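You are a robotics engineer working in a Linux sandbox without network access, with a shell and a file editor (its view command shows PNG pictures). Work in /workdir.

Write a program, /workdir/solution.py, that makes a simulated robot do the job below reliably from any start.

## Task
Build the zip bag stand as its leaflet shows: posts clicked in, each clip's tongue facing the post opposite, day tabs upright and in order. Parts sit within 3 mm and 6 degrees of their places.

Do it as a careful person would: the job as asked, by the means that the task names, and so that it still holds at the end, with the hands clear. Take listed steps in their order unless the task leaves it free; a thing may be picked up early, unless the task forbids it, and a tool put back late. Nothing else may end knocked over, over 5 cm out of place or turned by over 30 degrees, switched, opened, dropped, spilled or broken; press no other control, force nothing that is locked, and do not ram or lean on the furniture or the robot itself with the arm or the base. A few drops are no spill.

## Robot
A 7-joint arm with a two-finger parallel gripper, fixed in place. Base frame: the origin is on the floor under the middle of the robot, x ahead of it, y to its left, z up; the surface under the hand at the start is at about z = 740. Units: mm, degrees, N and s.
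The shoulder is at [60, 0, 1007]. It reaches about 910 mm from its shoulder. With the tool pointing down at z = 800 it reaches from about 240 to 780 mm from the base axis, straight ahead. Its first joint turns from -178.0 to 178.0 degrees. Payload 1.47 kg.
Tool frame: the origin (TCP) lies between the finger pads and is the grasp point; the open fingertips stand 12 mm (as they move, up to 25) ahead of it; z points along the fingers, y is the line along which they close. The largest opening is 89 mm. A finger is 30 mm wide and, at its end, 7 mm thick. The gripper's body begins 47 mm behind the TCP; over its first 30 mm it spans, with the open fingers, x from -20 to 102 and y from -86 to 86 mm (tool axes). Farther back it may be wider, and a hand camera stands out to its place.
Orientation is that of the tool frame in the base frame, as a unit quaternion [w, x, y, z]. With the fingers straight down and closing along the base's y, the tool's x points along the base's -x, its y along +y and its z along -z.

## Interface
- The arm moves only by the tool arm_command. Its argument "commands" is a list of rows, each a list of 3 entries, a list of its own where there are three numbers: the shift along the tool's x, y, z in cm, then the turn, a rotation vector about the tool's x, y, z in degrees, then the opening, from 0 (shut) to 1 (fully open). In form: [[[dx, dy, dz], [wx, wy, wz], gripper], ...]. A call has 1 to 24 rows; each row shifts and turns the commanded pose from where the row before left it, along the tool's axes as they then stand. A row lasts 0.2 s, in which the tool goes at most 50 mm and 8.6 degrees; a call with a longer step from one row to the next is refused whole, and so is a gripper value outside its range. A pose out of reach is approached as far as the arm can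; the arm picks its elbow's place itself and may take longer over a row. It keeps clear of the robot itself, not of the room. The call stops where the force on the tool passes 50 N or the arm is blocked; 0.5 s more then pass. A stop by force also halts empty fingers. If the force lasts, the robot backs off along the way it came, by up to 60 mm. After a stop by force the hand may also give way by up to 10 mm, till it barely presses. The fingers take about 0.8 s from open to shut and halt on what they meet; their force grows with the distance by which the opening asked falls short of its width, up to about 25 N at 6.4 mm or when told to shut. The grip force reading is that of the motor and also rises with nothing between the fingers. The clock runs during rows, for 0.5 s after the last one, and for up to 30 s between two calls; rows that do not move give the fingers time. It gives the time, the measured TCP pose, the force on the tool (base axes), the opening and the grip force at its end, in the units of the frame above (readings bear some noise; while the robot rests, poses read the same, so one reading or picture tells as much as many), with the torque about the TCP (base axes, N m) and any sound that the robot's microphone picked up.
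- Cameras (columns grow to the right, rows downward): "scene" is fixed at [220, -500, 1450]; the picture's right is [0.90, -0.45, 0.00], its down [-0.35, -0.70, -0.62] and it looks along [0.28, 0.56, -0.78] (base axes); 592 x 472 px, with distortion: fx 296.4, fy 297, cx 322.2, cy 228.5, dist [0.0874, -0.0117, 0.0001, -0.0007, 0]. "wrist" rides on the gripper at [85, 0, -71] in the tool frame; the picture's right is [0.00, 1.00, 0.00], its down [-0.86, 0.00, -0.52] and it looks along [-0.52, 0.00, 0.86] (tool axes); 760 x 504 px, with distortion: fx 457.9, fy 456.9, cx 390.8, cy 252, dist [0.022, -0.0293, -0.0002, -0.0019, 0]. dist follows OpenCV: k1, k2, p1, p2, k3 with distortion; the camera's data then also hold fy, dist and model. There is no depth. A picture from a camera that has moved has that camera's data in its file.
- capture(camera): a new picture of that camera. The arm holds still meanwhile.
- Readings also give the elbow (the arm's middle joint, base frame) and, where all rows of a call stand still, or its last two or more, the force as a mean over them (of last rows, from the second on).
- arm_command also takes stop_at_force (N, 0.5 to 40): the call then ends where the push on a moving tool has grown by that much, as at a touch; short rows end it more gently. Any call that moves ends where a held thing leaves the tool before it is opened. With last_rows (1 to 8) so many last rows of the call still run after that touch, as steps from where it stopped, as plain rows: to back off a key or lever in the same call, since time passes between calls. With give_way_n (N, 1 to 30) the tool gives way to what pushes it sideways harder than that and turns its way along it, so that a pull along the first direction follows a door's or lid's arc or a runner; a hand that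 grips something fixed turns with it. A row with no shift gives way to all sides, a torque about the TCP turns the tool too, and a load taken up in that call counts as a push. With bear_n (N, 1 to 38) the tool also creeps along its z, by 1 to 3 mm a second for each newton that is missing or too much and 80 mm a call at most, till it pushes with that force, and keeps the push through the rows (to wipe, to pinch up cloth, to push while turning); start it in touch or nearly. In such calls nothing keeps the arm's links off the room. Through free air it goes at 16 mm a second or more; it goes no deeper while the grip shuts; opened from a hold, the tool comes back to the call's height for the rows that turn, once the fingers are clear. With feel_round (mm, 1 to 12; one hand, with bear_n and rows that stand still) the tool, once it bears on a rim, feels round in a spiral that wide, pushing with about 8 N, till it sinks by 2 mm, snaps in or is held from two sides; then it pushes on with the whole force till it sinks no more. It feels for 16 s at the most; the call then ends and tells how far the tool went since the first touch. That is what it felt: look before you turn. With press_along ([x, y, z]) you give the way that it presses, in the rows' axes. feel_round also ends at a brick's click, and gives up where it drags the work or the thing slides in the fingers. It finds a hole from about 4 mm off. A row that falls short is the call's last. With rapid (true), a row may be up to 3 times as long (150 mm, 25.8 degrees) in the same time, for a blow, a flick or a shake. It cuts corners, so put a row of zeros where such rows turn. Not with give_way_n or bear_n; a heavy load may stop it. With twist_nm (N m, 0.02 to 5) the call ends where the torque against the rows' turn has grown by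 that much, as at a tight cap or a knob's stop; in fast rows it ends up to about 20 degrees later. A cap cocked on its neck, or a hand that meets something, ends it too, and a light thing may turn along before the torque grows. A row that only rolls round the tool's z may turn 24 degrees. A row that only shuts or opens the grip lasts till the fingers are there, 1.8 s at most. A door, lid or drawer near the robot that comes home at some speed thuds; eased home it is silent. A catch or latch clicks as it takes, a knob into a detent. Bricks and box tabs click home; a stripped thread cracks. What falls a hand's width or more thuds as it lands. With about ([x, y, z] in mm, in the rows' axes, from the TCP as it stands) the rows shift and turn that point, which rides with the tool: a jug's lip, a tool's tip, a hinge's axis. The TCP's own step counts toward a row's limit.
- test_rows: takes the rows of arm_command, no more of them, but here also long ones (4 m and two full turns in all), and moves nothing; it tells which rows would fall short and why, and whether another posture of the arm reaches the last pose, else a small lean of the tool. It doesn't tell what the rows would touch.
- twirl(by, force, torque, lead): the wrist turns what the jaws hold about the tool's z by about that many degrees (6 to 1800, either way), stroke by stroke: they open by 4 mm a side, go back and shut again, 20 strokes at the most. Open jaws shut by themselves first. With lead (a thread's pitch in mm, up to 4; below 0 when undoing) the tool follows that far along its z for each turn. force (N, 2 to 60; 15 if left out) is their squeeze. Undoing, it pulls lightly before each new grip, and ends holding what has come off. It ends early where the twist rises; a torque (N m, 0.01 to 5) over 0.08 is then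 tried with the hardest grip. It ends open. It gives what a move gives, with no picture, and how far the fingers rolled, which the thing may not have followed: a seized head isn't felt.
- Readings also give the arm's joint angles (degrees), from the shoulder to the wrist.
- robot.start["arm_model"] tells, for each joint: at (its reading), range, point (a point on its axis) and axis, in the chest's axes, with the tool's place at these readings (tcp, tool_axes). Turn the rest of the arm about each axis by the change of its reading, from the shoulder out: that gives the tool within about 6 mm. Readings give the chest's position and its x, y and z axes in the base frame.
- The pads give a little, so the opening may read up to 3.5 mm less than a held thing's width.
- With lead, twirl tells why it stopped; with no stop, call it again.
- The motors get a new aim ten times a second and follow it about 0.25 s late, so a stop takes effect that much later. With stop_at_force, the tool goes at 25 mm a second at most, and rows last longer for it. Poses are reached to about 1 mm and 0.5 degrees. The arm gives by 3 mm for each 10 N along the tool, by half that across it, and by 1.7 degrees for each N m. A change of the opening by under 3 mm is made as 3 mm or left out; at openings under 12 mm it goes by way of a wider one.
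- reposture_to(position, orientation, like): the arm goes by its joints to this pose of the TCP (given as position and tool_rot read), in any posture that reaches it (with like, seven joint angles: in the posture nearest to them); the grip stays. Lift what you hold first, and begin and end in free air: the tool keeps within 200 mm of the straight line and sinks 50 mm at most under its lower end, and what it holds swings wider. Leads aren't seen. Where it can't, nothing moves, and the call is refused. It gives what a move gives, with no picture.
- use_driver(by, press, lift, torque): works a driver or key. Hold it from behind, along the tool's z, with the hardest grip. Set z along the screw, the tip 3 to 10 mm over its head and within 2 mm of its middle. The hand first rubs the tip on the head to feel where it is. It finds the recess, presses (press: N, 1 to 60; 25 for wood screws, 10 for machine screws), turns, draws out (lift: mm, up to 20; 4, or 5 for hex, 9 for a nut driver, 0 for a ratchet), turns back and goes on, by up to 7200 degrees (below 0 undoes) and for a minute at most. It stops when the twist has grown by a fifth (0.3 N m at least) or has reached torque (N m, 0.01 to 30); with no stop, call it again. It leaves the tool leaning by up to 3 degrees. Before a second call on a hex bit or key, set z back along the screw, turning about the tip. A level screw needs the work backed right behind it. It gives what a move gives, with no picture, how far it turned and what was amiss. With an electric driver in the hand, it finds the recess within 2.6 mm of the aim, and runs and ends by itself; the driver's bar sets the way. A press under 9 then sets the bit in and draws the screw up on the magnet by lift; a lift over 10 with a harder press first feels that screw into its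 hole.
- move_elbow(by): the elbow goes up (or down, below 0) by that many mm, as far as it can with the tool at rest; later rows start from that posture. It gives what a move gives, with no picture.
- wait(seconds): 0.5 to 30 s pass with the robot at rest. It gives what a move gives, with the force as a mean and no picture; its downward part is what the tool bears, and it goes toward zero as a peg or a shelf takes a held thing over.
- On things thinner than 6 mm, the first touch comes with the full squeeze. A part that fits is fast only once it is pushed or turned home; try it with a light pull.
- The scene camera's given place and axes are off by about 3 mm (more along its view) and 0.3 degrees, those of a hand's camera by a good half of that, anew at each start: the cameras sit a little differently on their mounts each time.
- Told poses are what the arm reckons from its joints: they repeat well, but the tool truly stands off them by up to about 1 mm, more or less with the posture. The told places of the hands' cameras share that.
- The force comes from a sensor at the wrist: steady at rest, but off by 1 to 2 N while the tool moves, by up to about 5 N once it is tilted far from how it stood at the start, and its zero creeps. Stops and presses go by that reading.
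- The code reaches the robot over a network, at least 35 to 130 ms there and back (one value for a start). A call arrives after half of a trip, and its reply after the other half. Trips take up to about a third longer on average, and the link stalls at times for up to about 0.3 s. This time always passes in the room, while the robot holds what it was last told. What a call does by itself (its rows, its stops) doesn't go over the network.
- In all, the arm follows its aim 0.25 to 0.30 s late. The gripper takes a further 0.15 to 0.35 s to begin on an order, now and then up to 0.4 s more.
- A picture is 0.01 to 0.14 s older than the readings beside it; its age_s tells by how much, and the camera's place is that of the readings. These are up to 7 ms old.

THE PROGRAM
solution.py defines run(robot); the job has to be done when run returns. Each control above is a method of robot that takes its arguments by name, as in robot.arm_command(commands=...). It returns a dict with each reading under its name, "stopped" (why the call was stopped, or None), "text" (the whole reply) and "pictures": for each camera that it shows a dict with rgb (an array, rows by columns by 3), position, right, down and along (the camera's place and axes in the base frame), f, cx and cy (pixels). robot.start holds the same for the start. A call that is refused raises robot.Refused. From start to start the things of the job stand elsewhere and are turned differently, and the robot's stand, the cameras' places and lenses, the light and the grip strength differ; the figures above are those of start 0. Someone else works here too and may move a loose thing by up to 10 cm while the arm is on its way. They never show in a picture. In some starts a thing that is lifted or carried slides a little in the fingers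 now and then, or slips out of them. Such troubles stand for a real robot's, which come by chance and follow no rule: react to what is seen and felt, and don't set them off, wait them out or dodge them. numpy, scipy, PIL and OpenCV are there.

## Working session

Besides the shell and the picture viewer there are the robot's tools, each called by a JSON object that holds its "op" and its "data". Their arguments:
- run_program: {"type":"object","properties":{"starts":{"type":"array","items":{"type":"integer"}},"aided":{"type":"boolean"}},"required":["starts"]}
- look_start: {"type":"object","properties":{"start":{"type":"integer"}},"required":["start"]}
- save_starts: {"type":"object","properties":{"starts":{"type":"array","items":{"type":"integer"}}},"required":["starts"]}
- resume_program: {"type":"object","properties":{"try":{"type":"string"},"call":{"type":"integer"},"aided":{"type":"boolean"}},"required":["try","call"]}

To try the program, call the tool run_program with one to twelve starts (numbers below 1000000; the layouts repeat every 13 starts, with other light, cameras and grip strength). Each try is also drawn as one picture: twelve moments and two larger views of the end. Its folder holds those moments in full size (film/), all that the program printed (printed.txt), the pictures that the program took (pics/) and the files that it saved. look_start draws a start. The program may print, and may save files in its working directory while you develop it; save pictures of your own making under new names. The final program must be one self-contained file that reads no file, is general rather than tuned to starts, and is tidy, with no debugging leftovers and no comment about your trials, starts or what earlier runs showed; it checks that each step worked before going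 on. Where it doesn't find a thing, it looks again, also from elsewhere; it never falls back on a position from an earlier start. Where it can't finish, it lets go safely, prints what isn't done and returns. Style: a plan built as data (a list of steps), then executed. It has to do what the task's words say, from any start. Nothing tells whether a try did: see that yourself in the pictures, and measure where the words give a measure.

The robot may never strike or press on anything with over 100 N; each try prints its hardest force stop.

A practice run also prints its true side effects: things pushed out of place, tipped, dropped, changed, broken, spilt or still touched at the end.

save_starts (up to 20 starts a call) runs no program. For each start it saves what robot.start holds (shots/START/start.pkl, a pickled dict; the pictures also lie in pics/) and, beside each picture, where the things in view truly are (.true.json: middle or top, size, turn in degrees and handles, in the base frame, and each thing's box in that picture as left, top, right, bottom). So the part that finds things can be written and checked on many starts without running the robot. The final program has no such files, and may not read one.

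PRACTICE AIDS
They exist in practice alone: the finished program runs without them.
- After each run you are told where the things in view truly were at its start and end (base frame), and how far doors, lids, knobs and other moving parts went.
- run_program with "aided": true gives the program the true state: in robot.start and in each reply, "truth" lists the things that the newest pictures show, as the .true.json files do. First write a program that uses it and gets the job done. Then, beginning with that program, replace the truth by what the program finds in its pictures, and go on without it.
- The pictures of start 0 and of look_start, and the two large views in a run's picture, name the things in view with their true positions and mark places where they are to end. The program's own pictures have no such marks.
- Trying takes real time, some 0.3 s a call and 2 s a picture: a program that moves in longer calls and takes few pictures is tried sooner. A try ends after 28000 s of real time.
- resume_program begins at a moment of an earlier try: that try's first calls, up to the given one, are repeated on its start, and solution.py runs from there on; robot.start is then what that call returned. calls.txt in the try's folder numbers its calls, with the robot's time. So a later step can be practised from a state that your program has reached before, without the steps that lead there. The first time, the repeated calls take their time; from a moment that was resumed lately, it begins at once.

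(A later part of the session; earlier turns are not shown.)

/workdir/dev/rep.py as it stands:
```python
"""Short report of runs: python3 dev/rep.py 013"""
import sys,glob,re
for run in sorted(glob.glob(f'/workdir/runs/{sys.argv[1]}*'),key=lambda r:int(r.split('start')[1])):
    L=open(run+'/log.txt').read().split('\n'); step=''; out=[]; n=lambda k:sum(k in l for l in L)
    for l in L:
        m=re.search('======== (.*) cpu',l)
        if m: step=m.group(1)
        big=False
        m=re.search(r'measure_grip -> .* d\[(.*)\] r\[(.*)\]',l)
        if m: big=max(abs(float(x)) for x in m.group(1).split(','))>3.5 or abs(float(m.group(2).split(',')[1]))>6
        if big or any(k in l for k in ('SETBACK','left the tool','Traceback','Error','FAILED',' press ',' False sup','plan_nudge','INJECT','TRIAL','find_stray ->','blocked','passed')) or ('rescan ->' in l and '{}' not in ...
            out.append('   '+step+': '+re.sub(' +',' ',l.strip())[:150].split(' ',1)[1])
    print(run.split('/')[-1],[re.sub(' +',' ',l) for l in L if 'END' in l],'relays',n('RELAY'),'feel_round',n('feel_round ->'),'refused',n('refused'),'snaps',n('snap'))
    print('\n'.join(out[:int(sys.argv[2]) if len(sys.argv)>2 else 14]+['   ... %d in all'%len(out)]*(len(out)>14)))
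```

```bash
cd /workdir; ls runs | tail -3; head -70 runs/034_start29/log.txt | cut -c1-200 | grep -v "stop_at_force': 8} *$"; python3 dev/rep.py 034 100 | grep -v measure_grip | cut -c1-190 | head -50
```

```text
032_start36
032_start38
034_start29
1653.1 c1     do ======== back rail cpu 1 rss 110
1653.1 c1       choose -> RELAY at [ 722. -182.  752.] cost 5.9 tilt 1/45 open 28/14
1653.1 c1       pick 
1657.5 c2         grip -> 28.0: 26.9 F[0.4 0.3 0.3]
1658.8 c4         recognise -> pic 1 rail sup 0.00 d[0.0, 0.0, 0.0] r[0.0, 0.0, 0.0]
1658.8 c4         !! pick SETBACK the rail is not where it was seen
1658.8 c4     recover 
1662.5 c6       glide -> short [-0.1  0.5 -0.2] F[0.3 0.3 0.2] w26.9 {'stop_at_force': 12}  
1662.5 c6       rescan [[557.0, -347.0], [887.0, -17.0]]
1663.8 c7         grip -> 0.0: 0.0 F[0.1 0.6 0.2]
1686.4 c27        find_stray -> pic 11 at [ 720. -285.  759.] 10 views doubted rail | rail [ 720.2 -283.6  763.7] t2 y120 truth [720.0, -284.0, 763.0] t2 y120.0 lacking []
1686.4 c27      rescan -> {}
1686.4 c27    do ======== back rail cpu 11 rss 263
1686.4 c27      choose -> direct at [ 720. -284.  764.] cost 1.7 tilt 14/15 open 28/14
1686.4 c27      pick 
1690.4 c28        grip -> 28.0: 28.0 F[0.3 0.  0.4]
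1692.9 c30        glide -> short [-0.1 -0.3  0.7] F[0.4 0.4 0.3] w28.0 {'stop_at_force': 5}  
1692.9 c31        recognise -> pic 12 rail sup 0.62 d[-0.96, 0.78, -0.01] r[-0.0, -0.0, -0.0]
1699.0 c33        glide -> short [-1.2  0.1 -1.3] F[0.  0.  0.4] w28.0 {'stop_at_force': 4}  
1700.8 c34        glide -> short [-0.6 -0.3 -0.9] F[0.2 0.1 0.3] w28.0 {'stop_at_force': 4}  
1702.0 c35        grip -> 0.0: 14.0 F[ 0.5 -0.2  0.3]
1702.0 c35        lift 
1705.7 c36          glide -> short [-0.7  0.4 -0.2] F[ 0.2  0.1 -0.4] w14.0 {'stop_at_force': 7}  
1705.7 c37        measure_grip -> pic 13 sup 0.83 d[-0.22, -0.07, 2.34] r[-0.0, -0.8, -0.0]
1705.7 c37      seat 
1705.7 c37        line_up 
1712.4 c41          glide -> short [ 0.  -0.1  0.9] F[ 0.3  0.  -0.4] w14.0 {'stop_at_force': 5}  
1713.8 c42          glide -> short [-0.3  0.2  0.4] F[ 0.3  0.1 -0.3] w14.0 {'stop_at_force': 4}  
1713.8 c43          measure_grip -> pic 14 sup 0.79 d[-0.13, 0.09, 2.21] r[0.0, -1.5, 0.2]
1713.8 c43          locate_base -> sup 0.68 d[0.05, 0.18, -0.1] r[-0.0, -0.0, -0.1]
1714.8 c44          glide -> short [-0.1 -0.7 -0.8] F[0.3 0.3 0. ] w14.0 {'stop_at_force': 4}  
1724.0 c46        glide -> short [-0.3 -0.1 -1.6] F[ 0.2  0.4 -0.1] w14.0 {'stop_at_force': 5}  
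1726.4 c47        glide -> short [ -0.4  -0.  -11.1] F[-0.3  0.3  1.2] w14.0 {'stop_at_force': 8} STOP stopped in row 9: the force on the tool changed by 
1727.4 c48        release 
1728.9 c49          grip -> 17.8: 17.9 F[0.3 0.  0.3]
1730.1 c50          grip -> 24.0: 24.1 F[0.3 0.3 0.3]
1735.9 c53        sighted -> back rail True sup 0.82 d[0.08, -0.08, 0.27] r[-0.1, -0.1, -0.0]
1735.9 c53    do ======== front rail cpu 12 rss 263
1735.9 c53      choose -> direct at [ 788. -281.  747.] cost 5.7 tilt 10/0 open 30/14
1735.9 c53      pick 
1737.4 c54        grip -> 29.7: 30.0 F[0.3 0.1 0.4]
1741.4 c57        recognise -> pic 16 rail sup 0.77 d[-0.54, 0.17, 0.04] r[-0.0, 0.0, -0.0]
1747.6 c59        glide -> short [-0.1  0.5  0.6] F[0.1 0.  0.3] w30.0 {'stop_at_force': 4}  
1749.6 c60        glide -> short [ 0.2  0.1 -0. ] F[0.2 0.1 0.3] w30.0 {'stop_at_force': 4}  
1751.0 c61        grip -> 0.0: 14.8 F[0.3 0.2 0.3]
1751.0 c61        lift 
1754.8 c62          glide -> short [-0.6  0.5  0.7] F[ 0.3  0.1 -0.4] w14.8 {'stop_at_force': 7}  
1754.8 c63        measure_grip -> pic 17 sup 0.74 d[-0.21, -0.05, 1.12] r[-0.0, -0.4, 0.1]
1754.8 c63      seat 
1754.8 c63        line_up 
1760.2 c66          glide -> short [-0.5  0.   0.9] F[ 0.2  0.2 -0.2] w14.8 {'stop_at_force': 5}  
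1761.6 c67          glide -> short [-0.9  0.1  0.8] F[-0.1  0.1 -0.2] w14.8 {'stop_at_force': 4}  
1761.6 c68          measure_grip -> pic 18 sup 0.84 d[0.18, 0.23, -22.7] r[0.0, -11.8, 0.0]
1761.6 c68          locate_base -> sup 0.73 d[0.18, -0.03, 0.75] r[0.0, -0.0, 0.1]
1761.6 c68          !! line_up SETBACK the part or the base has shifted
1761.6 c68    recover 
1763.8 c70      glide -> short [ 0.2  0.1 -0.6] F[ 0.2  0.1 -0.4] w14.8 {'stop_at_force': 12}  
1763.8 c70    do ======== front rail cpu 13 rss 263
1763.8 c70      seat 
1763.8 c70        line_up 
1767.8 c73          glide -> short [-0.3  0.8 -0.6] F[ 0.2 -1.   1.9] w14.0 {'stop_at_force': 5}  
1769.2 c74          glide -> short [-0.2  1.1 -0.1] F[ 0.4 -2.7  1.6] w14.0 {'stop_at_force': 4}  
1769.2 c75          measure_grip -> pic 19 sup 0.85 d[0.4, -0.22, 11.49] r[0.0, 2.8, -0.1]
1769.2 c75          locate_base -> sup 0.78 d[-0.18, -0.11, 0.16] r[-0.0, -0.0, -0.0]
1771.4 c76          glide -> short [-0.5 -0.4  0.2] F[ 0.1  0.3 -0.2] w14.0 {'stop_at_force': 4}  
1772.8 c77          glide -> short [-0.2 -0.4  0.8] F[ 0.1  0.3 -0.1] w14.0 {'stop_at_force': 4}  
034_start29 ['3117.4 c823 END cpu 244 rss 1411'] relays 3 feel_round 6 refused 0 snaps 0
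   back rail: c4 !! pick SETBACK the rail is not where it was seen
   back rail: c27 find_stray -> pic 11 at [ 720. -285. 759.] 10 views doubted rail | rail [ 720.2 -283.6 763.7] t2 y120 truth [720.0, -284.0, 763.0] t2 y120.
   front rail: c68 !! line_up SETBACK the part or the base has shifted
   front rail: c100 sighted -> front middle post False sup 0.00 d[0.0, 0.0, 0.0] r[0.0, 0.0, 0.0]
   front rail: c100 !! inspect SETBACK not in its seat: front middle post
   front rail: c144 find_stray -> pic 44 at [ 557. -249. 824.] 12 views doubted post | lacking ['post']
   front rail: c156 find_stray -> pic 50 at [ 529. -357. 781.] 12 views suspect | lacking ['post']
   front rail: c171 find_stray -> pic 56 at [ 525. -138. 787.] 12 views suspect | lacking ['post']
   front rail: c182 find_stray -> pic 61 at [ 672. -160. 787.] 11 views suspect | lacking ['post']
   front rail: c198 find_stray -> pic 68 at [ 642. -252. 840.] 12 views suspect | lacking ['post']
   front rail: c198 rescan -> {'post': 5}
   front middle post: c198 !! choose SETBACK no post can be taken
   front middle post: c315 find_stray -> pic 121 at [446. 70. 749.] 12 views doubted post | post [445.7 70.1 748.5] t92 y45 truth [445.0, 70.0, 749.0] t92 y-135.0 la
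   front middle post: c327 find_stray -> pic 127 at [735. 12. 769.] 12 views doubted MON tab | MON tab [735. 11.9 769.1] t0 y90 truth [735.0, 12.0, 769.0] t0 y-90.0 
   front middle post: c335 find_stray -> pic 131 at [773. 11. 770.] 12 views doubted TUE tab | TUE tab [773.3 11. 768.7] t0 y-91 truth [773.0, 11.0, 769.0] t0 y-91.0
   front middle post: c349 find_stray -> pic 138 at [697. 11. 769.] 12 views doubted WED tab | WED tab [696.9 10.9 768.7] t1 y91 truth [697.0, 11.0, 769.0] t0 y-89.0
   front middle post: c359 glide -> short [ 0.2 -0.2 39.9] F[ 0.4 -0.1 0. ] w0.0 {'stop_at_force': 7} STOP stopped in row 7: the held thing left the tool; th
   front middle post: c359 !! lift SETBACK the post slipped out
   front middle post: c398 find_stray -> pic 157 at [437. 44. 749.] 12 views doubted post | post [436.7 43.8 748.6] t92 y-151 truth [436.0, 44.0, 749.0] t92 y-151.0 
   front middle post: c401 !! pick SETBACK the post lies otherwise than it seemed
   front middle post: c407 !! pick SETBACK the post lies otherwise than it seemed
   front middle post: c433 press
   front middle post: c440 sighted -> front middle post False sup 0.00 d[0.0, 0.0, 0.0] r[0.0, 0.0, 0.0]
   front middle post: c455 sighted -> front middle post False sup 0.00 d[0.0, 0.0, 0.0] r[0.0, 0.0, 0.0]
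   front middle post: c455 !! inspect SETBACK not in its seat: front middle post
   front middle post: c505 find_stray -> pic 188 at [ 557. -249. 823.] 12 views doubted post | post [ 615.8 -267.7 809. ] t45 y86 truth [615.0, -268.0, 809.0] t45 y8
   front middle post: c528 !! seat SETBACK the part did not find its seat
   front middle post: c542 !! seat SETBACK the part did not find its seat
   front middle post: c597 find_stray -> pic 211 at [383. 1. 748.] 12 views doubted post | post [383.3 1.2 748.7] t92 y90 truth [383.0, 1.0, 749.0] t92 y90.0 lacking
   front middle post: c622 !! pick SETBACK the post lies otherwise than it seemed
   front middle post: c628 !! pick SETBACK the post lies otherwise than it seemed
   front middle post: c651 !! seat SETBACK the part did not find its seat
   front middle post: c664 !! seat SETBACK the part did not find its seat
   front middle post: c717 find_stray -> pic 245 at [384. 1. 748.] 12 views doubted post | post [384.1 0.5 748.6] t92 y90 truth [384.0, 0.0, 749.0] t92 y90.0 lacking
   front middle post: c738 !! seat SETBACK the part did not find its seat
   front middle post: c751 !! seat SETBACK the part did not find its seat
   front middle post: c810 find_stray -> pic 268 at [384. 1. 749.] 12 views doubted post | post [383.8 0.4 748.7] t92 y-90 truth [383.0, 0.0, 749.0] t92 y90.0 lackin
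   front middle post: c821 reposture_to thud the held thing left the tool; the commanded pose is now the measured one
   front middle post: c822 !! line_up SETBACK the held thing left the tool; the commanded pose is now the measured one
   front middle post: c822 TRIAL False
   front middle post: c822 !! lay_down SETBACK the post slipped out
   ... 44 in all
```

```bash
cd /workdir; wc -l src/*.py; cat src/70_build.py
```

```text
   223 src/10_geometry.py
    47 src/20_hand.py
   398 src/30_vision.py
   270 src/40_world.py
   351 src/50_arm.py
   295 src/60_grasp.py
   612 src/70_build.py
  2196 total


# ---------------------------------------------------------------- the job

Step = namedtuple("Step", "what shape seat entry push")
SIDES, ROWS = dict(zip(COLUMNS, ("left", "middle", "right"))), {FAR: "back", NEAR: "front"}

# The leaflet's steps in order: the part's seat in the base's frame, how far it slides in, and the push that ends it.
# A tab stands loose in its slot, so it is only set down.
PLAN = (
    [Step(f"{ROWS[y]} {SIDES[x]} post", POST, frame((x, y, 83)), 20, 24) for y in ROWS for x in SIDES]
    + [Step(f"{ROWS[y]} rail", RAIL, frame((0, y, 81)), 74, 8) for y in ROWS]
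    + [Step(f"{ROWS[y]} {SIDES[x]} clip", CLIP, frame((x, y, 139.6)) @ facing @ frame(-3.95 * Y), 22, 12)
       for y, facing in ((FAR, SAME), (NEAR, HALF_TURN)) for x in SIDES]
    + [Step(tab.name, tab, frame((x, FRONT, 41)), 12, 0) for tab, x in zip(TABS, COLUMNS)])

NEARLY = np.array([3, 3, 0.3, 0.2, 0.2, 3])
STANDING = np.array([3, 3, 0.5, 0.05, 0.05, 1])
IN_HAND = np.array([8, 0.7, 8, 0.5, 8, 0.5])
SLIDING = np.array([8, 0.7, 8, 0.05, 0.1, 0.05])
SEATED = np.array([2, 2, 2, 2, 2, 2])


class Builder:
    """Looks, picks and seats. While a part is held, grip is its pose in the tool frame."""

    EYE_HEIGHT = 1170

    def __init__(self, robot):
        self.arm, self.world = Arm(robot), World()
        self.held, self.grip, self.held_width, self.misses, self.nudges = None, SAME, 0.0, 0, 0
        self.done, self.doubts = {}, []
        self.chance = np.random.default_rng(0)

    @property
    def load(self):
        """The blocks of the held part in the tool frame."""
        return placed(self.grip, self.held.shape.solids) if self.held else NO_SOLIDS

    @property
    def body(self):
        return balls(np.vstack([hand(self.arm.opening), self.load]))

    # ------------------------------------------------------------ getting about

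    def headroom(self, pose, least, body, obstacles):
        """The lowest height over a pose, from the least on, at which the hand has room all round."""
        heights = least + np.arange(0.0, 110, 10)
        tools = raised(pose, heights)
        room = obstacles.room(placed(tools, body[0]), body[1], 26)
        return heights[np.where(self.arm.kinematics.in_reach(tools), room, -np.inf).argmax()]

    def rise_clear(self, body, obstacles):
        height = self.headroom(self.arm.aim, 0, body, obstacles)
        if height:
            self.arm.feel(raised(self.arm.aim, height), 8, 5)

    def set_opening(self, width):
        """Opens or shuts the empty fingers, after rising till they have room for that."""
        if abs(width - self.arm.opening) > 1:
            sweep = [hand(width)] + [fingers(between) for between in np.linspace(self.arm.opening, width, 5)]
            self.rise_clear(balls(np.vstack(sweep)), self.world.obstacles())
            self.arm.grip(width)

    def go_above(self, pose, lift, obstacles=None):
        """Takes the tool to a height over a pose, in a posture from which it can go straight down."""
        arm, body, obstacles = self.arm, self.body, obstacles or self.world.obstacles([self.held])
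        self.rise_clear(body, obstacles)
        self.check_hold()
        height = self.headroom(pose, lift, body, obstacles)
        if height == lift or arm.kinematics.column(pose, height, obstacles, arm.joints)[0] is None:
            arm.travel(pose, lift, body, obstacles)
        else:
            arm.travel(pose, height, body, obstacles)
            if arm.feel(raised(pose, lift), 5, 5) > 5:
                raise Setback("the way down is not free", pose[:3, 3])

    # ------------------------------------------------------------ looking

    def look(self, eye, target, heading, obstacles):
        """Takes a picture from an eye point, with its top towards a heading; None if the hand cannot get there."""
        along = unit(target - eye)
        right = unit(np.cross(along, rotation(Z, heading)[:, 0]))
        pose = frame(eye, np.array([right, np.cross(along, right), along]).T) @ inverse(CAMERA)
        centres, radii = self.body
        if obstacles.room(placed(pose, centres), radii, 30) < 30:
            return None
        try:
            self.go_above(pose, 0, obstacles)
        except NoWay:
            return None
        return self.arm.view(self.load)

    def look_around(self, target, distance, headings):
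        obstacles = self.world.obstacles([self.held])
        views = [self.look(target + distance * rotation(Z, heading) @ [0.5, 0, 0.87], target, heading, obstacles)
                 for heading in headings]
        return [view for view in views if view]

    def scan(self, area):
        """Pictures from an uneven grid over an area; where the hand cannot be overhead, it looks from further in."""
        views, obstacles = [], self.world.obstacles([self.held])
        if not self.held:
            self.set_opening(0)
        for row, x in enumerate(spaced(*area[:, 0], 115)):
            for y in spaced(*area[:, 1], 120)[::(-1) ** row]:
                spot = np.array([x, y]) + self.chance.uniform(-22, 22, 2)
                for share in (0, 0.15, 0.3, 0.45):
                    eye = np.r_[spot + share * (Arm.HOME - spot), self.EYE_HEIGHT]
                    view = self.look(eye, np.r_[(spot + eye[:2]) / 2, TABLE], 0, obstacles)
                    if view:
                        views.append(view)
                        break
        return views

    def survey(self):
        """Maps the table, corrects the camera's place on the hand by the base's edges, and finds the kit."""
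        world, arm = self.world, self.arm
        arm.reach(raised(arm.aim, max(0, 1080 - arm.aim[2, 3])))
        views = self.scan(np.array([[380.0, -340], [800, 380]]))
        world.map_walls(views)
        views += self.scan(np.array([[380.0, -580], [800, -340]])) + self.scan(np.array([[800.0, -340], [900, 380]]))
        world.map_walls(views)
        if not world.find_base(views, WORKSPACE):
            raise Setback("the base was not found")
        self.make_map(views, self.look_around(world.base.place, 400, (-130, -65, 65, 130)))

    def make_map(self, views, side_views):
        world, arm = self.world, self.arm
        arm.errors = calibrate([world.base], views + side_views, arm.errors, (8, 5, 3, 2, 1.5, 1))
        world.find_parts(views, WORKSPACE)
        arm.errors = calibrate(world.things, views + side_views, arm.errors, (3, 2, 1.5, 1))
        world.find_parts(views, WORKSPACE)
        cloud = edge_cloud(views)
        world.find_clutter(cloud, WORKSPACE)
        world.scenery = world.foreign(cloud[cloud[:, 2] > TABLE])

    def rescan(self, area):
        """Maps an area anew, and looks closely at parts that are in doubt and at what might be a lost one."""
        world = self.world
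        earlier = list(world.things)
        trusted = [thing.pose for thing in earlier if np.linalg.norm(thing.place[:2] - area.mean(0)) > 10]
        views = self.scan(np.clip(area, [[380, -640], [690, -330]], [[590, 130], [900, 440]]))
        if within(world.base.place, area + [[-120], [120]]):
            world.find_base(views, np.clip(area + [[-250], [250]], *WORKSPACE))
        world.find_parts(views, area, self.held, 0.44 if area is WORKSPACE else 0.52)
        for step in PLAN:
            if step.what not in self.done and step.shape in world.lacking:
                world.admit(step.shape, self.goals(step)[:1], views, spread=SEATED)
        cloud = edge_cloud(views)
        world.find_clutter(cloud, area, self.held)
        if not self.held:
            for thing in [thing for thing in world.things if thing.shape.grips and thing.seat is None]:
                distances, angles = apart(np.array(trusted), thing.pose)
                if not ((distances < 4) & (angles < 5)).any():
                    world.find_stray(self.look_closely(thing.place, views), thing.place, thing)
            for thing in earlier:
                refound = any(apart(thing.pose, other.pose)[0] <= 10 for other in world.all(thing.shape))
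                if thing.shape in world.lacking and not refound:
                    world.find_stray(self.look_closely(thing.place, views), thing.place, thing)
            for place in itertools.islice(world.suspects(cloud[within(cloud, area)], views), 4):
                if world.lacking:
                    world.find_stray(self.look_closely(place, views), place)

    def look_closely(self, place, views):
        """Pictures of a place from all sides, made up by the nearest of the given ones."""
        close = self.look_around(place, 250, range(-160, 161, 80)) + self.look_around(place, 320, range(120, -121, -80))
        return views_of(frame(place), close + views, 12)

    def locate_base(self, views):
        """Corrects the base's pose by fresh views."""
        world = self.world
        others = np.vstack([world.solids(world.base.pose, [world.base, self.held] + world.built),
                            placed(self.arm.pose, self.load)])
        match = fit(Assembly(world.built), world.base.pose, views, others, STANDING, reaches=(4, 3, 2, 1.2, 0.8, 0.6))
        if match.support < 0.5:
            raise Setback("the base is not where it was seen", world.base.place)
        world.move_base(match.pose)

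    # ------------------------------------------------------------ choosing a grasp

    def goals(self, step):
        return self.world.base.pose @ step.seat @ step.shape.twins

    def free_spot(self):
        """A place on the table in front of the robot with room around it."""
        spots = grid(range(380, 520, 20), range(-300, 300, 20), [TABLE + 10])
        room = np.minimum(170, self.world.obstacles([self.held]).tree.query(spots)[0])
        return spots[(room - 0.05 * np.linalg.norm(spots[:, :2] - Arm.HOME, axis=1)).argmax()] - 10 * Z

    def layings(self, shape):
        """The poses in which a part may be laid on a free spot, by its rests, turns and twins. Tabs lie flat."""
        turns = frame(self.free_spot()) @ spin(Z, np.arange(0.0, 360, 90))
        rests = np.array(shape.rests[1:] if shape in TABS else shape.rests)
        return turns[:, None] @ rests[:, None, None] @ shape.twins[:2]

    def plan_relay(self, parts, step, limit, fineness):
        """The best grasp that lays a part down where, or in such a way that, it is easier to take to its seat.

        Its cost takes in that of the next grasp. Where there is none, a laying must at least right the part somewhat.
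        """
        world, arm, layings, best = self.world, self.arm, self.layings(step.shape), None
        onward = [plan_grasp(Thing(step.shape, pose), self.goals(step), world, arm, 10)
                  for pose in layings[:, :, 0].reshape(-1, 4, 4)]
        costs = np.repeat([grasp.cost + 2 if grasp else np.inf for grasp in onward], layings.shape[2])
        layings = layings.reshape(-1, 4, 4)
        for part in parts:
            tolls = np.where(np.isinf(costs) & (layings[:, 2, 2] > part.pose[2, 2] + 0.5), 9, costs)
            some = np.isfinite(tolls)
            limit = best.cost - 0.5 if best else limit
            best = plan_grasp(part, layings[some], world, arm, limit, fineness, tolls[some]) or best
        return best

    def best_grasp(self, parts, step):
        """The best grasp of any of the parts, and whether it leads straight to the seat.

        Awkward ones are sought more finely, and a mere pinch comes last.
        """
        best, direct = None, False
        for fineness in (1, 3):
            for part in parts:
                limit = best.cost - 0.5 if best else COSTLIEST
                grasp = plan_grasp(part, self.goals(step), self.world, self.arm, limit, fineness)
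                best, direct = (grasp, True) if grasp else (best, direct)
            if not best or best.cost > 6:
                grasp = self.plan_relay(parts, step, best.cost - 0.5 if best else COSTLIEST, fineness)
                best, direct = (grasp, False) if grasp else (best, direct)
            if best and best.cost < 9:
                break
        for part in parts if not best or best.cost > 18 else []:
            grasp = plan_pinch(part, self.world, self.arm, best.cost if best else COSTLIEST)
            best, direct = (grasp, False) if grasp else (best, direct)
        return best, direct

    def lies_in_open(self, part):
        return (np.linalg.norm(part.place[:2] - Arm.HOME) < 250
                and self.world.obstacles([part]).tree.query(part.skin)[0].min() > 50)

    def choose(self, step):
        """The grasp for a step, and whether it leads straight to the seat.

        Parts on and by the base go first, as the growing stand hems them in. Where all grasps are bad, a part is
        moved into the open.
        """
        loose = sorted(self.world.loose(step.shape), key=lambda part: np.linalg.norm(part.place[:2] - Arm.HOME))
        for gap, bearable in ((0.1, COSTLIEST), (35, 12), (np.inf, COSTLIEST)):
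            parts = [part for part in loose if self.world.gap_to_base(part) < gap]
            best, direct = self.best_grasp(parts, step) if parts else (None, False)
            for part in parts:
                if not best or (best.cost > 12 and not self.lies_in_open(part)):
                    self.nudge(part, best.cost - 3 * self.nudges if best else 2 * COSTLIEST)
            if best and best.cost < bearable:
                return best, direct
        raise Impasse(f"no {step.shape.name} can be taken")

    def placing(self, goals):
        """The index of the goal that is best reached with the part as it is held, or None."""
        kinematics, obstacles, hold = self.arm.kinematics, self.world.obstacles([self.held]), inverse(self.grip)
        costs = placings(hold[None], self.held_width, goals, obstacles, kinematics)[0]
        costs += [kinematics.column(goal @ hold, CLEARING, obstacles, self.arm.joints)[1] for goal in goals]
        return int(np.argmin(costs)) if np.isfinite(min(costs)) else None

    # ------------------------------------------------------------ taking up and laying down

    def pick(self, grasp):
        """Takes a part up, after a close look at how it lies."""
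        arm, world, thing = self.arm, self.world, grasp.thing
        world.failed_grasps.append(grasp.pick)
        self.set_opening(grasp.opening)
        self.go_above(grasp.pick, HOVER)
        match = world.recognise(thing.shape, thing.pose, [arm.view()], [thing], NEARLY, loyalty=0.12)
        if match.support < 0.5:
            raise Setback(f"the {thing.shape.name} is not where it was seen", thing.place)
        (distance, angle), before, thing.pose = apart(match.pose, thing.pose), thing.pose, match.pose
        if distance > 5 or angle > 6:
            raise Setback(f"the {thing.shape.name} lies otherwise than it seemed")
        yaw = Rotation.from_matrix(thing.pose[:3, :3] @ before[:3, :3].T).as_rotvec(degrees=True)[2]
< truncated lines 287-314 >
...              if nudge.on_top and arm.feel(raised(nudge.tool, -11), 3, 1) > 3:
                    arm.relax()
                    arm.glide(raised(arm.aim, -2))
                arm.feel(frame(nudge.shift) @ arm.aim, 9 if nudge.on_top else 4, 3)
            raise Setback(f"the {thing.shape.name} had to be moved into the open", nudge.place)

    def lift(self):
        """Raises the held part, drawing it out from under what might overhang it. One that catches is put back."""
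        arm, world, shifts = self.arm, self.world, level_shifts(range(0, 61, 10))
        centres, radii = balls(placed(arm.aim, self.load))
        columns = np.linspace(shifts + 12 * Z, shifts + 108 * Z, 9)[:, :, None] + centres
        overhead = Obstacles(np.vstack([world.clutter] + [part.skin for part in world.built]), TABLE)
        room = overhead.gap(columns, radii, 16).min(0)
        if room[0] < 6:
            centres, radii = self.body
            ways = np.linspace(shifts / 6, shifts, 6)[:, :, None] + placed(raised(arm.aim, 3), centres)
            free = world.obstacles([self.held], hollow=True).gap(ways, radii, 1).min(0) > -1.5
            shift = shifts[np.where(free, room - 0.1 * np.linalg.norm(shifts, axis=1), -99).argmax()]
            arm.feel(raised(arm.aim, 3))
            arm.feel(frame(shift) @ arm.aim, 6, 3)
        start, thing = arm.aim, self.held
        short = arm.feel(raised(start, HOVER), 7, 5)
        self.check_hold()
        if short > 10:
            arm.feel(start)
            self.release()
            raise Setback(f"the {thing.shape.name} caught on something", thing.place)

    def check_hold(self):
        if self.held and self.arm.width < self.held.shape.thinnest - 3.5:
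            self.world.things.remove(self.held)
            name, self.held = self.held.shape.name, None
            raise Setback(f"the {name} slipped out", self.arm.pose[:3, 3])

    def measure_grip(self, view):
        """Finds how the held part sits between the fingers, trying further afield if it has slid.

        The outline of a small part tells little of its turn, so that has to show clearly to be believed.
        """
        shape, pads, best = self.held.shape, frame((0, 0, 15)), Match(SAME, 0.0)
        others = np.vstack([NO_SOLIDS] + [part.solids for part in self.world.built])
        slides = sorted(grid((0, -7, 7), (0, -7, 7), (0, -12, 12, -25, 25, -45, 45)),
                        key=lambda slide: np.abs(slide).sum())
        for x, z, angle in slides:
            firm = shape.radius < 50 and not angle
            guess = view.tool @ pads @ frame((x, 0, z)) @ spin(Y, angle) @ inverse(pads) @ self.grip
            spread = SLIDING if firm else IN_HAND
            match = fit(shape, guess, [view], others, spread, view.tool[:3, :3], (3, 2, 1.2, 0.8, 0.6))
            merit = match.support - (0.12 if shape.radius < 50 and angle else 0)
            best = Match(match.pose, merit) if merit > best.support + 0.04 else best
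            if best.support > 0.72:
                break
        if best.support < 0.45:
            raise Setback(f"the {shape.name} cannot be made out in the fingers")
        self.grip = inverse(view.tool) @ best.pose

    def release(self):
        """Lets the held part go and rises clear of it. Returns a picture taken on the way.

        The fingers first open by just a little, since a quick opening flicks a light part.
        """
        arm, thing = self.arm, self.held
        thing.pose, self.held = arm.pose @ self.grip, None
        arm.grip(arm.width + 3.8)
        arm.grip(self.held_width + 10)
        arm.feel(raised(arm.aim, 30), 8, 5)
        view = arm.view()
        arm.feel(raised(arm.aim, CLEARING - 30), 8, 5)
        return view

    def lay_down(self, goal=None):
        """Lays the held part on a free spot, at the given pose or else however suits the grip."""
        arm, thing = self.arm, self.held
        for goals in self.layings(thing.shape) if goal is None else []:
            index = self.placing(goals.reshape(-1, 4, 4))
            if index is not None:
                goal = goals.reshape(-1, 4, 4)[index]
                break
        if goal is None:
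            put = frame(self.free_spot()) @ spin(X, 180)
            goal = put @ self.grip
            lowest = np.vstack([placed(goal, thing.shape.corners), placed(put, fingers(0)[0])])[:, 2].min()
            goal = raised(goal, TABLE - lowest)
        put = goal @ inverse(self.grip)
        self.go_above(put, CLEARING)
        arm.feel(raised(put, 4))
        arm.feel(raised(put, -3), 2, 0.7)
        self.check_hold()
        view = self.release()
        match = self.world.recognise(thing.shape, goal, [view], [thing], loyalty=0.12)
        if match.support < 0.5:
            raise Setback(f"the {thing.shape.name} is not seen where it was laid", thing.place)
        thing.pose = match.pose

    # ------------------------------------------------------------ seating

    def go_round(self, pose):
        """Goes round the stand to the front of a pose. A small part that fell between the rows would be lost."""
        base = self.world.base.pose
        (x, y, _), (column, _, height) = placed(inverse(base), np.array([self.arm.pose[:3, 3], pose[:3, 3]]))
        side, front = np.copysign(220, x), FRONT - 55
        corners = [(side, 120)] * int(y > FAR and abs(x) < 180) + [(side, front), (column, front)] * int(y > FRONT + 20)
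        for corner in corners:
            with contextlib.suppress(NoWay):
                self.go_above(frame(placed(base, np.array([[*corner, height]]))[0], pose[:3, :3]), 0)

    def line_up(self, step):
        """Brings the held part just over its seat, by pictures that show both. Returns the tool's pose for the seat."""
        arm, twin = self.arm, self.placing(self.goals(step))
        if twin is None:
            self.misses += 1
            raise Setback("the grip does not suit the seat")
        put = self.goals(step)[twin] @ inverse(self.grip)
        if step.seat[1, 3] < 0 and step.shape not in (POST, RAIL):
            self.go_round(raised(put, CLEARING))
        self.go_above(put, CLEARING)
        for _ in range(3):
            arm.feel(raised(put, step.entry + 10), 4, 5)
            self.check_hold()
            view = arm.view()
            self.measure_grip(view)
            if looks_down(put):
                self.locate_base([view])
            before, put = put, self.goals(step)[twin] @ inverse(self.grip)
            distance, angle = apart(before, put)
            if distance < 4 and angle < 3:
                arm.feel(raised(put, step.entry + 7))
                return frame(np.clip(put[:3, 3] - arm.pose[:3, 3], -1.5, 1.5) * [1, 1, 0]) @ put
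            if distance > 12 or angle > 10:
                break
            arm.feel(raised(put, step.entry + 20))
        raise Setback("the part or the base has shifted")

    def slide_in(self, step, put):
        """Slides the held part down, feeling round if it catches. Returns the seat's pose if the part got well in."""
        arm = self.arm
        arm.feel(raised(put, 2), 5, 2)
        if 5 < arm.pose[2, 3] - put[2, 3] < step.entry + 5:
            arm.feel_round(2.5, 8)
            arm.relax()
            put = raised(arm.aim, put[2, 3] - arm.aim[2, 3])
            if arm.pose[2, 3] - put[2, 3] > 5:
                arm.feel(raised(put, 2), 5, 2)
        return put if arm.pose[2, 3] - put[2, 3] < max(5, step.entry / 2) else None

    def seat(self, step):
        """Slides the held part into its seat, pushes it home and lets it go.

        One that jams is drawn out again, if it comes freely.
        """
        arm, thing, over = self.arm, self.held, self.line_up(step)
        calm, put = arm.force, self.slide_in(step, over)
        self.check_hold()
        if put is None:
            arm.relax()
            if arm.feel(raised(over, step.entry + 15), 7, 2) < 16:
                raise Setback("the part did not find its seat", *([thing.place] if self.misses else []))
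            put = raised(arm.aim, over[2, 3] - arm.aim[2, 3])
        if step.push:
            heard = arm.glide(raised(put, -step.push - 2), 1.5, stop_at_force=step.push)
            arm.relax()
        else:
            self.ease(calm)
            heard = arm.glide(raised(arm.aim, put[2, 3] - arm.aim[2, 3] - 1.2), 0.5, stop_at_force=2)
        self.check_hold()
        view = self.release()
        self.count_in(step, thing, "snap" in heard)
        pose = self.sighted(step, [view])
        if pose is None or not self.sits(step, pose):
            self.inspect([step], thing.place, 300)

    def ease(self, calm):
        """Moves the held tab off its slot's wall, which would tip it as it is let go; calm is the force in the air."""
        arm, normal = self.arm, (self.arm.aim @ self.grip)[:3, 1]
        arm.glide(raised(arm.aim, 0.4))
        for overshoot in (0.6, 0.4, 0.3):
            push = (arm.force - calm) @ normal
            if abs(push) > 0.5:
                arm.glide(frame((0.35 * push + overshoot * np.sign(push)) * normal) @ arm.aim)

    def count_in(self, step, thing, clicked):
        """Counts a part as built in. A post that was not heard to click is pressed first."""
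        thing.seat, self.done[step.what] = step.seat, thing
        self.world.move_base(self.world.base.pose)
        if step.shape is POST and not clicked:
            self.press(step)

    def press(self, step):
        """Presses on a part's top with the shut fingers."""
        arm, thing, obstacles = self.arm, self.done[step.what], self.world.obstacles()
        top = frame(np.r_[thing.place[:2], thing.solids[..., 2].max() + fingertip(0)])
        tools = top @ spin(Z, np.arange(0.0, 360, 90)) @ spin(X, 180)
        tool = min(tools, key=lambda tool: arm.kinematics.column(tool, 40, obstacles, arm.joints)[1])
        self.set_opening(0)
        self.go_above(tool, 40)
        arm.feel(raised(tool, -2), 4, 2)
        arm.glide(raised(arm.aim, -25), 1.5, stop_at_force=1.4 * step.push)
        arm.relax()
        arm.reach(raised(tool, 50))

    def sits(self, step, pose):
        """Whether a pose is that of a step's seat, as nearly as pictures can tell. A leaning tab may lean further."""
        goals = self.goals(step)
        shift, angle = pose[:3, 3] - goals[0, :3, 3], apart(pose, goals)[1].min()
        top = placed(inverse(goals[0]) @ pose, 23 * Z[None])[0]
        upright = angle < 6 if step.push else angle < 4.2 and abs(top[1]) < 3.4
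        return np.hypot(*shift[:2]) < 4 and -5 < shift[2] < 2.5 and upright

    def sighted(self, step, views):
        """Where the views show a step's part near its seat, or None."""
        thing = self.done[step.what]
        match = self.world.recognise(thing.shape, thing.pose, views, [thing], SEATED, 0.12 if step.push else 0.03)
        return match.pose if match.support > 0.5 else None

    def inspect(self, steps, target, distance):
        """Looks at built parts from several sides; those that are not at their seats count as loose again."""
        self.set_opening(0)
        views = self.look_around(target, distance, (-160, -115, -60, 0, 60, 115, 160))
        self.locate_base(views)
        poses = [(step, self.sighted(step, views)) for step in steps]
        amiss = [(step, pose) for step, pose in poses if pose is None or not self.sits(step, pose)]
        for step, pose in amiss:
            thing = self.done.pop(step.what)
            thing.seat, thing.pose = None, thing.pose if pose is None else pose
            if pose is None or step.push:
                self.doubts.append(around(thing.place))
        if amiss:
            raise Setback("not in its seat: " + ", ".join(step.what for step, _ in amiss))

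    # ------------------------------------------------------------ the whole

    def recover(self):
        """Gets the hand out into the open and looks at the places in doubt."""
        arm = self.arm
        self.check_hold()
        arm.relax()
        arm.feel(raised(arm.aim, np.clip(900 - arm.aim[2, 3], 1, 80)), 12, 5)
        self.check_hold()
        if self.held and self.misses > 1:
            self.doubts.append(around(self.free_spot()))
            self.lay_down()
        while self.doubts:
            area = self.doubts[-1]
            self.rescan(area)
            self.doubts = [other for other in self.doubts if not within(other, area + [[-50], [50]]).all()]

    def do(self, step):
        """Does a step, unless a part is found to be in its seat after all."""
        for thing in self.world.loose(step.shape):
            if not self.held and self.sits(step, thing.pose):
                return self.count_in(step, thing, False)
        for _ in range(4):
            if not self.held:
                grasp, direct = self.choose(step)
                self.pick(grasp)
                if not direct:
                    self.lay_down(grasp.goal)
        if not self.held:
            raise Impasse(f"the {step.shape.name} cannot be laid so that it can be taken to its seat")
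        self.seat(step)

    def work_through(self, resuming):
        """Does the steps of the plan that are still open, and checks the whole stand."""
        if self.world.floor > TABLE:
            self.survey()
        elif resuming:
            self.recover()
        for step in PLAN:
            if step.what not in self.done:
                self.do(step)
        self.inspect(PLAN, self.world.base.place + 70 * Z, 380)

    def build(self):
        """Takes the plan up again after each setback, till too much has gone wrong. Tells whether all is checked."""
        setbacks = Counter()
        while setbacks[len(self.done)] < 20:
            try:
                with faults_as_setbacks(self.arm.robot):
                    self.work_through(resuming=bool(setbacks))
                return True
            except Setback as setback:
                print(f"After {len(self.done)} parts: {setback}")
                self.misses += 1
                setbacks[len(self.done)] += setback.weight
                self.doubts += setback.doubts
        return False

    def withdraw(self):
        """Lays down what is held and takes the hand up and away."""
        for _ in range(3):
            try:
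                with faults_as_setbacks(self.arm.robot):
                    if self.held:
                        self.lay_down()
                    return self.go_above(frame((*Arm.HOME, 1050)) @ spin(X, 180), 0)
            except Setback as setback:
                print(f"On withdrawing: {setback}")
        if self.held:
            self.arm.feel(raised(self.arm.aim, TABLE - self.arm.aim[2, 3]), 3)
            self.release()


def run(robot):
    builder = Builder(robot)
    checked = builder.build()
    builder.withdraw()
    missing = [step.what for step in PLAN if step.what not in builder.done]
    print("The stand is built." if checked else "Not done: " + ", ".join(missing + ["the last check"]))
```

```bash
cd /workdir; grep -n "CLEARING\b.*=" src/*.py | head -3; sed -n 283,318p src/70_build.py; grep -n "c6[0-9]\|c7[0-9]" runs/034_start29/log.txt | head -50 | cut -c1-200
```

```text
src/60_grasp.py:5:HOVER, CLEARING = 70, 100
        if arm.reading["stopped"]:
            arm.relax(0.3 - pick[2, 2] * (fingertip(grasp.width) - fingertip(grasp.opening)))
        grip = inverse(arm.aim) @ pick @ inverse(grasp.hold)
        arm.grip(0)
        if not (thing.shape.thinnest if grasp.goal is None else grasp.width) - 2.5 < arm.width < grasp.width + 5:
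            arm.grip(grasp.opening)
            raise Setback(f"the fingers did not close squarely on the {thing.shape.name}", thing.place)
        self.held, self.grip, self.held_width, self.misses, self.nudges = thing, grip, grasp.width, 0, 0
        self.lift()
        if grasp.goal is not None:
            self.measure_grip(arm.view())
        world.failed_grasps.pop()

    def nudge(self, thing, limit):
        """Moves a part into the open with the shut fingers, if there is a way that costs less than the limit."""
        arm, nudge = self.arm, plan_nudge(thing, self.world, self.arm, limit)
        if nudge:
            self.nudges += 1
            self.world.failed_grasps.append(nudge.tool)
            self.set_opening(0)
            self.go_above(nudge.tool, HOVER)
            if arm.feel(raised(nudge.tool, 3 * nudge.on_top), 3) < 3:
                if nudge.on_top and arm.feel(raised(nudge.tool, -11), 3, 1) > 3:
                    arm.relax()
                    arm.glide(raised(arm.aim, -2))
                arm.feel(frame(nudge.shift) @ arm.aim, 9 if nudge.on_top else 4, 3)
            raise Setback(f"the {thing.shape.name} had to be moved into the open", nudge.place)

    def lift(self):
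        """Raises the held part, drawing it out from under what might overhang it. One that catches is put back."""
        arm, world, shifts = self.arm, self.world, level_shifts(range(0, 61, 10))
        centres, radii = balls(placed(arm.aim, self.load))
        columns = np.linspace(shifts + 12 * Z, shifts + 108 * Z, 9)[:, :, None] + centres
        overhead = Obstacles(np.vstack([world.clutter] + [part.skin for part in world.built]), TABLE)
        room = overhead.gap(columns, radii, 16).min(0)
        if room[0] < 6:
47:1749.6 c60        glide -> short [ 0.2  0.1 -0. ] F[0.2 0.1 0.3] w30.0 {'stop_at_force': 4}  
48:1751.0 c61        grip -> 0.0: 14.8 F[0.3 0.2 0.3]
49:1751.0 c61        lift 
50:1754.8 c62          glide -> short [-0.6  0.5  0.7] F[ 0.3  0.1 -0.4] w14.8 {'stop_at_force': 7}  
51:1754.8 c63        measure_grip -> pic 17 sup 0.74 d[-0.21, -0.05, 1.12] r[-0.0, -0.4, 0.1]
52:1754.8 c63      seat 
53:1754.8 c63        line_up 
54:1760.2 c66          glide -> short [-0.5  0.   0.9] F[ 0.2  0.2 -0.2] w14.8 {'stop_at_force': 5}  
55:1761.6 c67          glide -> short [-0.9  0.1  0.8] F[-0.1  0.1 -0.2] w14.8 {'stop_at_force': 4}  
56:1761.6 c68          measure_grip -> pic 18 sup 0.84 d[0.18, 0.23, -22.7] r[0.0, -11.8, 0.0]
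57:1761.6 c68          locate_base -> sup 0.73 d[0.18, -0.03, 0.75] r[0.0, -0.0, 0.1]
58:1761.6 c68          !! line_up SETBACK the part or the base has shifted
59:1761.6 c68    recover 
60:1763.8 c70      glide -> short [ 0.2  0.1 -0.6] F[ 0.2  0.1 -0.4] w14.8 {'stop_at_force': 12}  
61:1763.8 c70    do ======== front rail cpu 13 rss 263
62:1763.8 c70      seat 
63:1763.8 c70        line_up 
64:1765.5 c71          glide -> short [ 0.7  0.6 -0.6] F[ 0.1  0.1 -0.5] w14.8 {'stop_at_force': 8}  
65:1767.8 c73          glide -> short [-0.3  0.8 -0.6] F[ 0.2 -1.   1.9] w14.0 {'stop_at_force': 5}  
66:1769.2 c74          glide -> short [-0.2  1.1 -0.1] F[ 0.4 -2.7  1.6] w14.0 {'stop_at_force': 4}  
67:1769.2 c75          measure_grip -> pic 19 sup 0.85 d[0.4, -0.22, 11.49] r[0.0, 2.8, -0.1]
68:1769.2 c75          locate_base -> sup 0.78 d[-0.18, -0.11, 0.16] r[-0.0, -0.0, -0.0]
69:1771.4 c76          glide -> short [-0.5 -0.4  0.2] F[ 0.1  0.3 -0.2] w14.0 {'stop_at_force': 4}  
70:1772.8 c77          glide -> short [-0.2 -0.4  0.8] F[ 0.1  0.3 -0.1] w14.0 {'stop_at_force': 4}  
71:1772.8 c78          measure_grip -> pic 20 sup 0.86 d[-0.41, -0.13, 1.88] r[-0.0, 1.0, 0.0]
72:1772.8 c78          locate_base -> sup 0.74 d[0.29, 0.01, 0.22] r[-0.0, -0.0, -0.0]
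73:1773.7 c79          glide -> short [-0.   0.2 -0.6] F[0.  0.1 0. ] w14.0 {'stop_at_force': 4}  
243:2666.1 c618     rescan -> {}
244:2666.1 c618   do ======== front middle post cpu 182 rss 1411
245:2666.1 c618     choose -> RELAY at [383.   1. 749.] cost 5.6 tilt 62/30 open 36/22
246:2666.1 c618     pick 
247:2677.4 c619       grip -> 36.0: 36.1 F[0.2 0.2 0. ]
248:2682.5 c622       recognise -> pic 221 post sup 0.80 d[-0.42, -0.02, 0.01] r[0.0, -0.0, 179.8]
249:2682.5 c622       !! pick SETBACK the post lies otherwise than it seemed
250:2682.5 c622   recover 
251:2686.7 c624     glide -> short [-0.2  0.4 -0.4] F[0.6 0.2 0.2] w36.1 {'stop_at_force': 12}  
252:2686.7 c624   do ======== front middle post cpu 188 rss 1411
253:2686.7 c624     choose -> direct at [383.   1. 749.] cost 9.5 tilt 17/75 open 36/22
254:2686.7 c624     pick 
255:2708.6 c628       recognise -> pic 222 post sup 0.62 d[-0.47, -0.3, -0.04] r[-0.0, -0.0, -179.8]
256:2708.6 c628       !! pick SETBACK the post lies otherwise than it seemed
257:2708.6 c628   recover 
258:2712.7 c630     glide -> short [-1.   0.   1.3] F[0.2 0.  0. ] w36.1 {'stop_at_force': 12}  
259:2712.7 c630   do ======== front middle post cpu 203 rss 1411
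260:2712.7 c630     choose -> direct at [382.   1. 749.] cost 8.3 tilt 17/75 open 36/22
261:2712.7 c630     pick 
262:2723.5 c633       recognise -> pic 223 post sup 0.67 d[1.29, 0.23, -0.07] r[-0.0, -0.0, -0.1]
263:2729.6 c635       glide -> short [-0.8 -1.5 -0.1] F[0.3 0.1 0.1] w36.1 {'stop_at_force': 4}  
264:2731.6 c636       glide -> short [-0.9 -1.5 -0.7] F[ 0.2  0.4 -0.1] w36.1 {'stop_at_force': 4}  
265:2733.0 c637       grip -> 0.0: 22.1 F[0.4 0.1 0.1]
```

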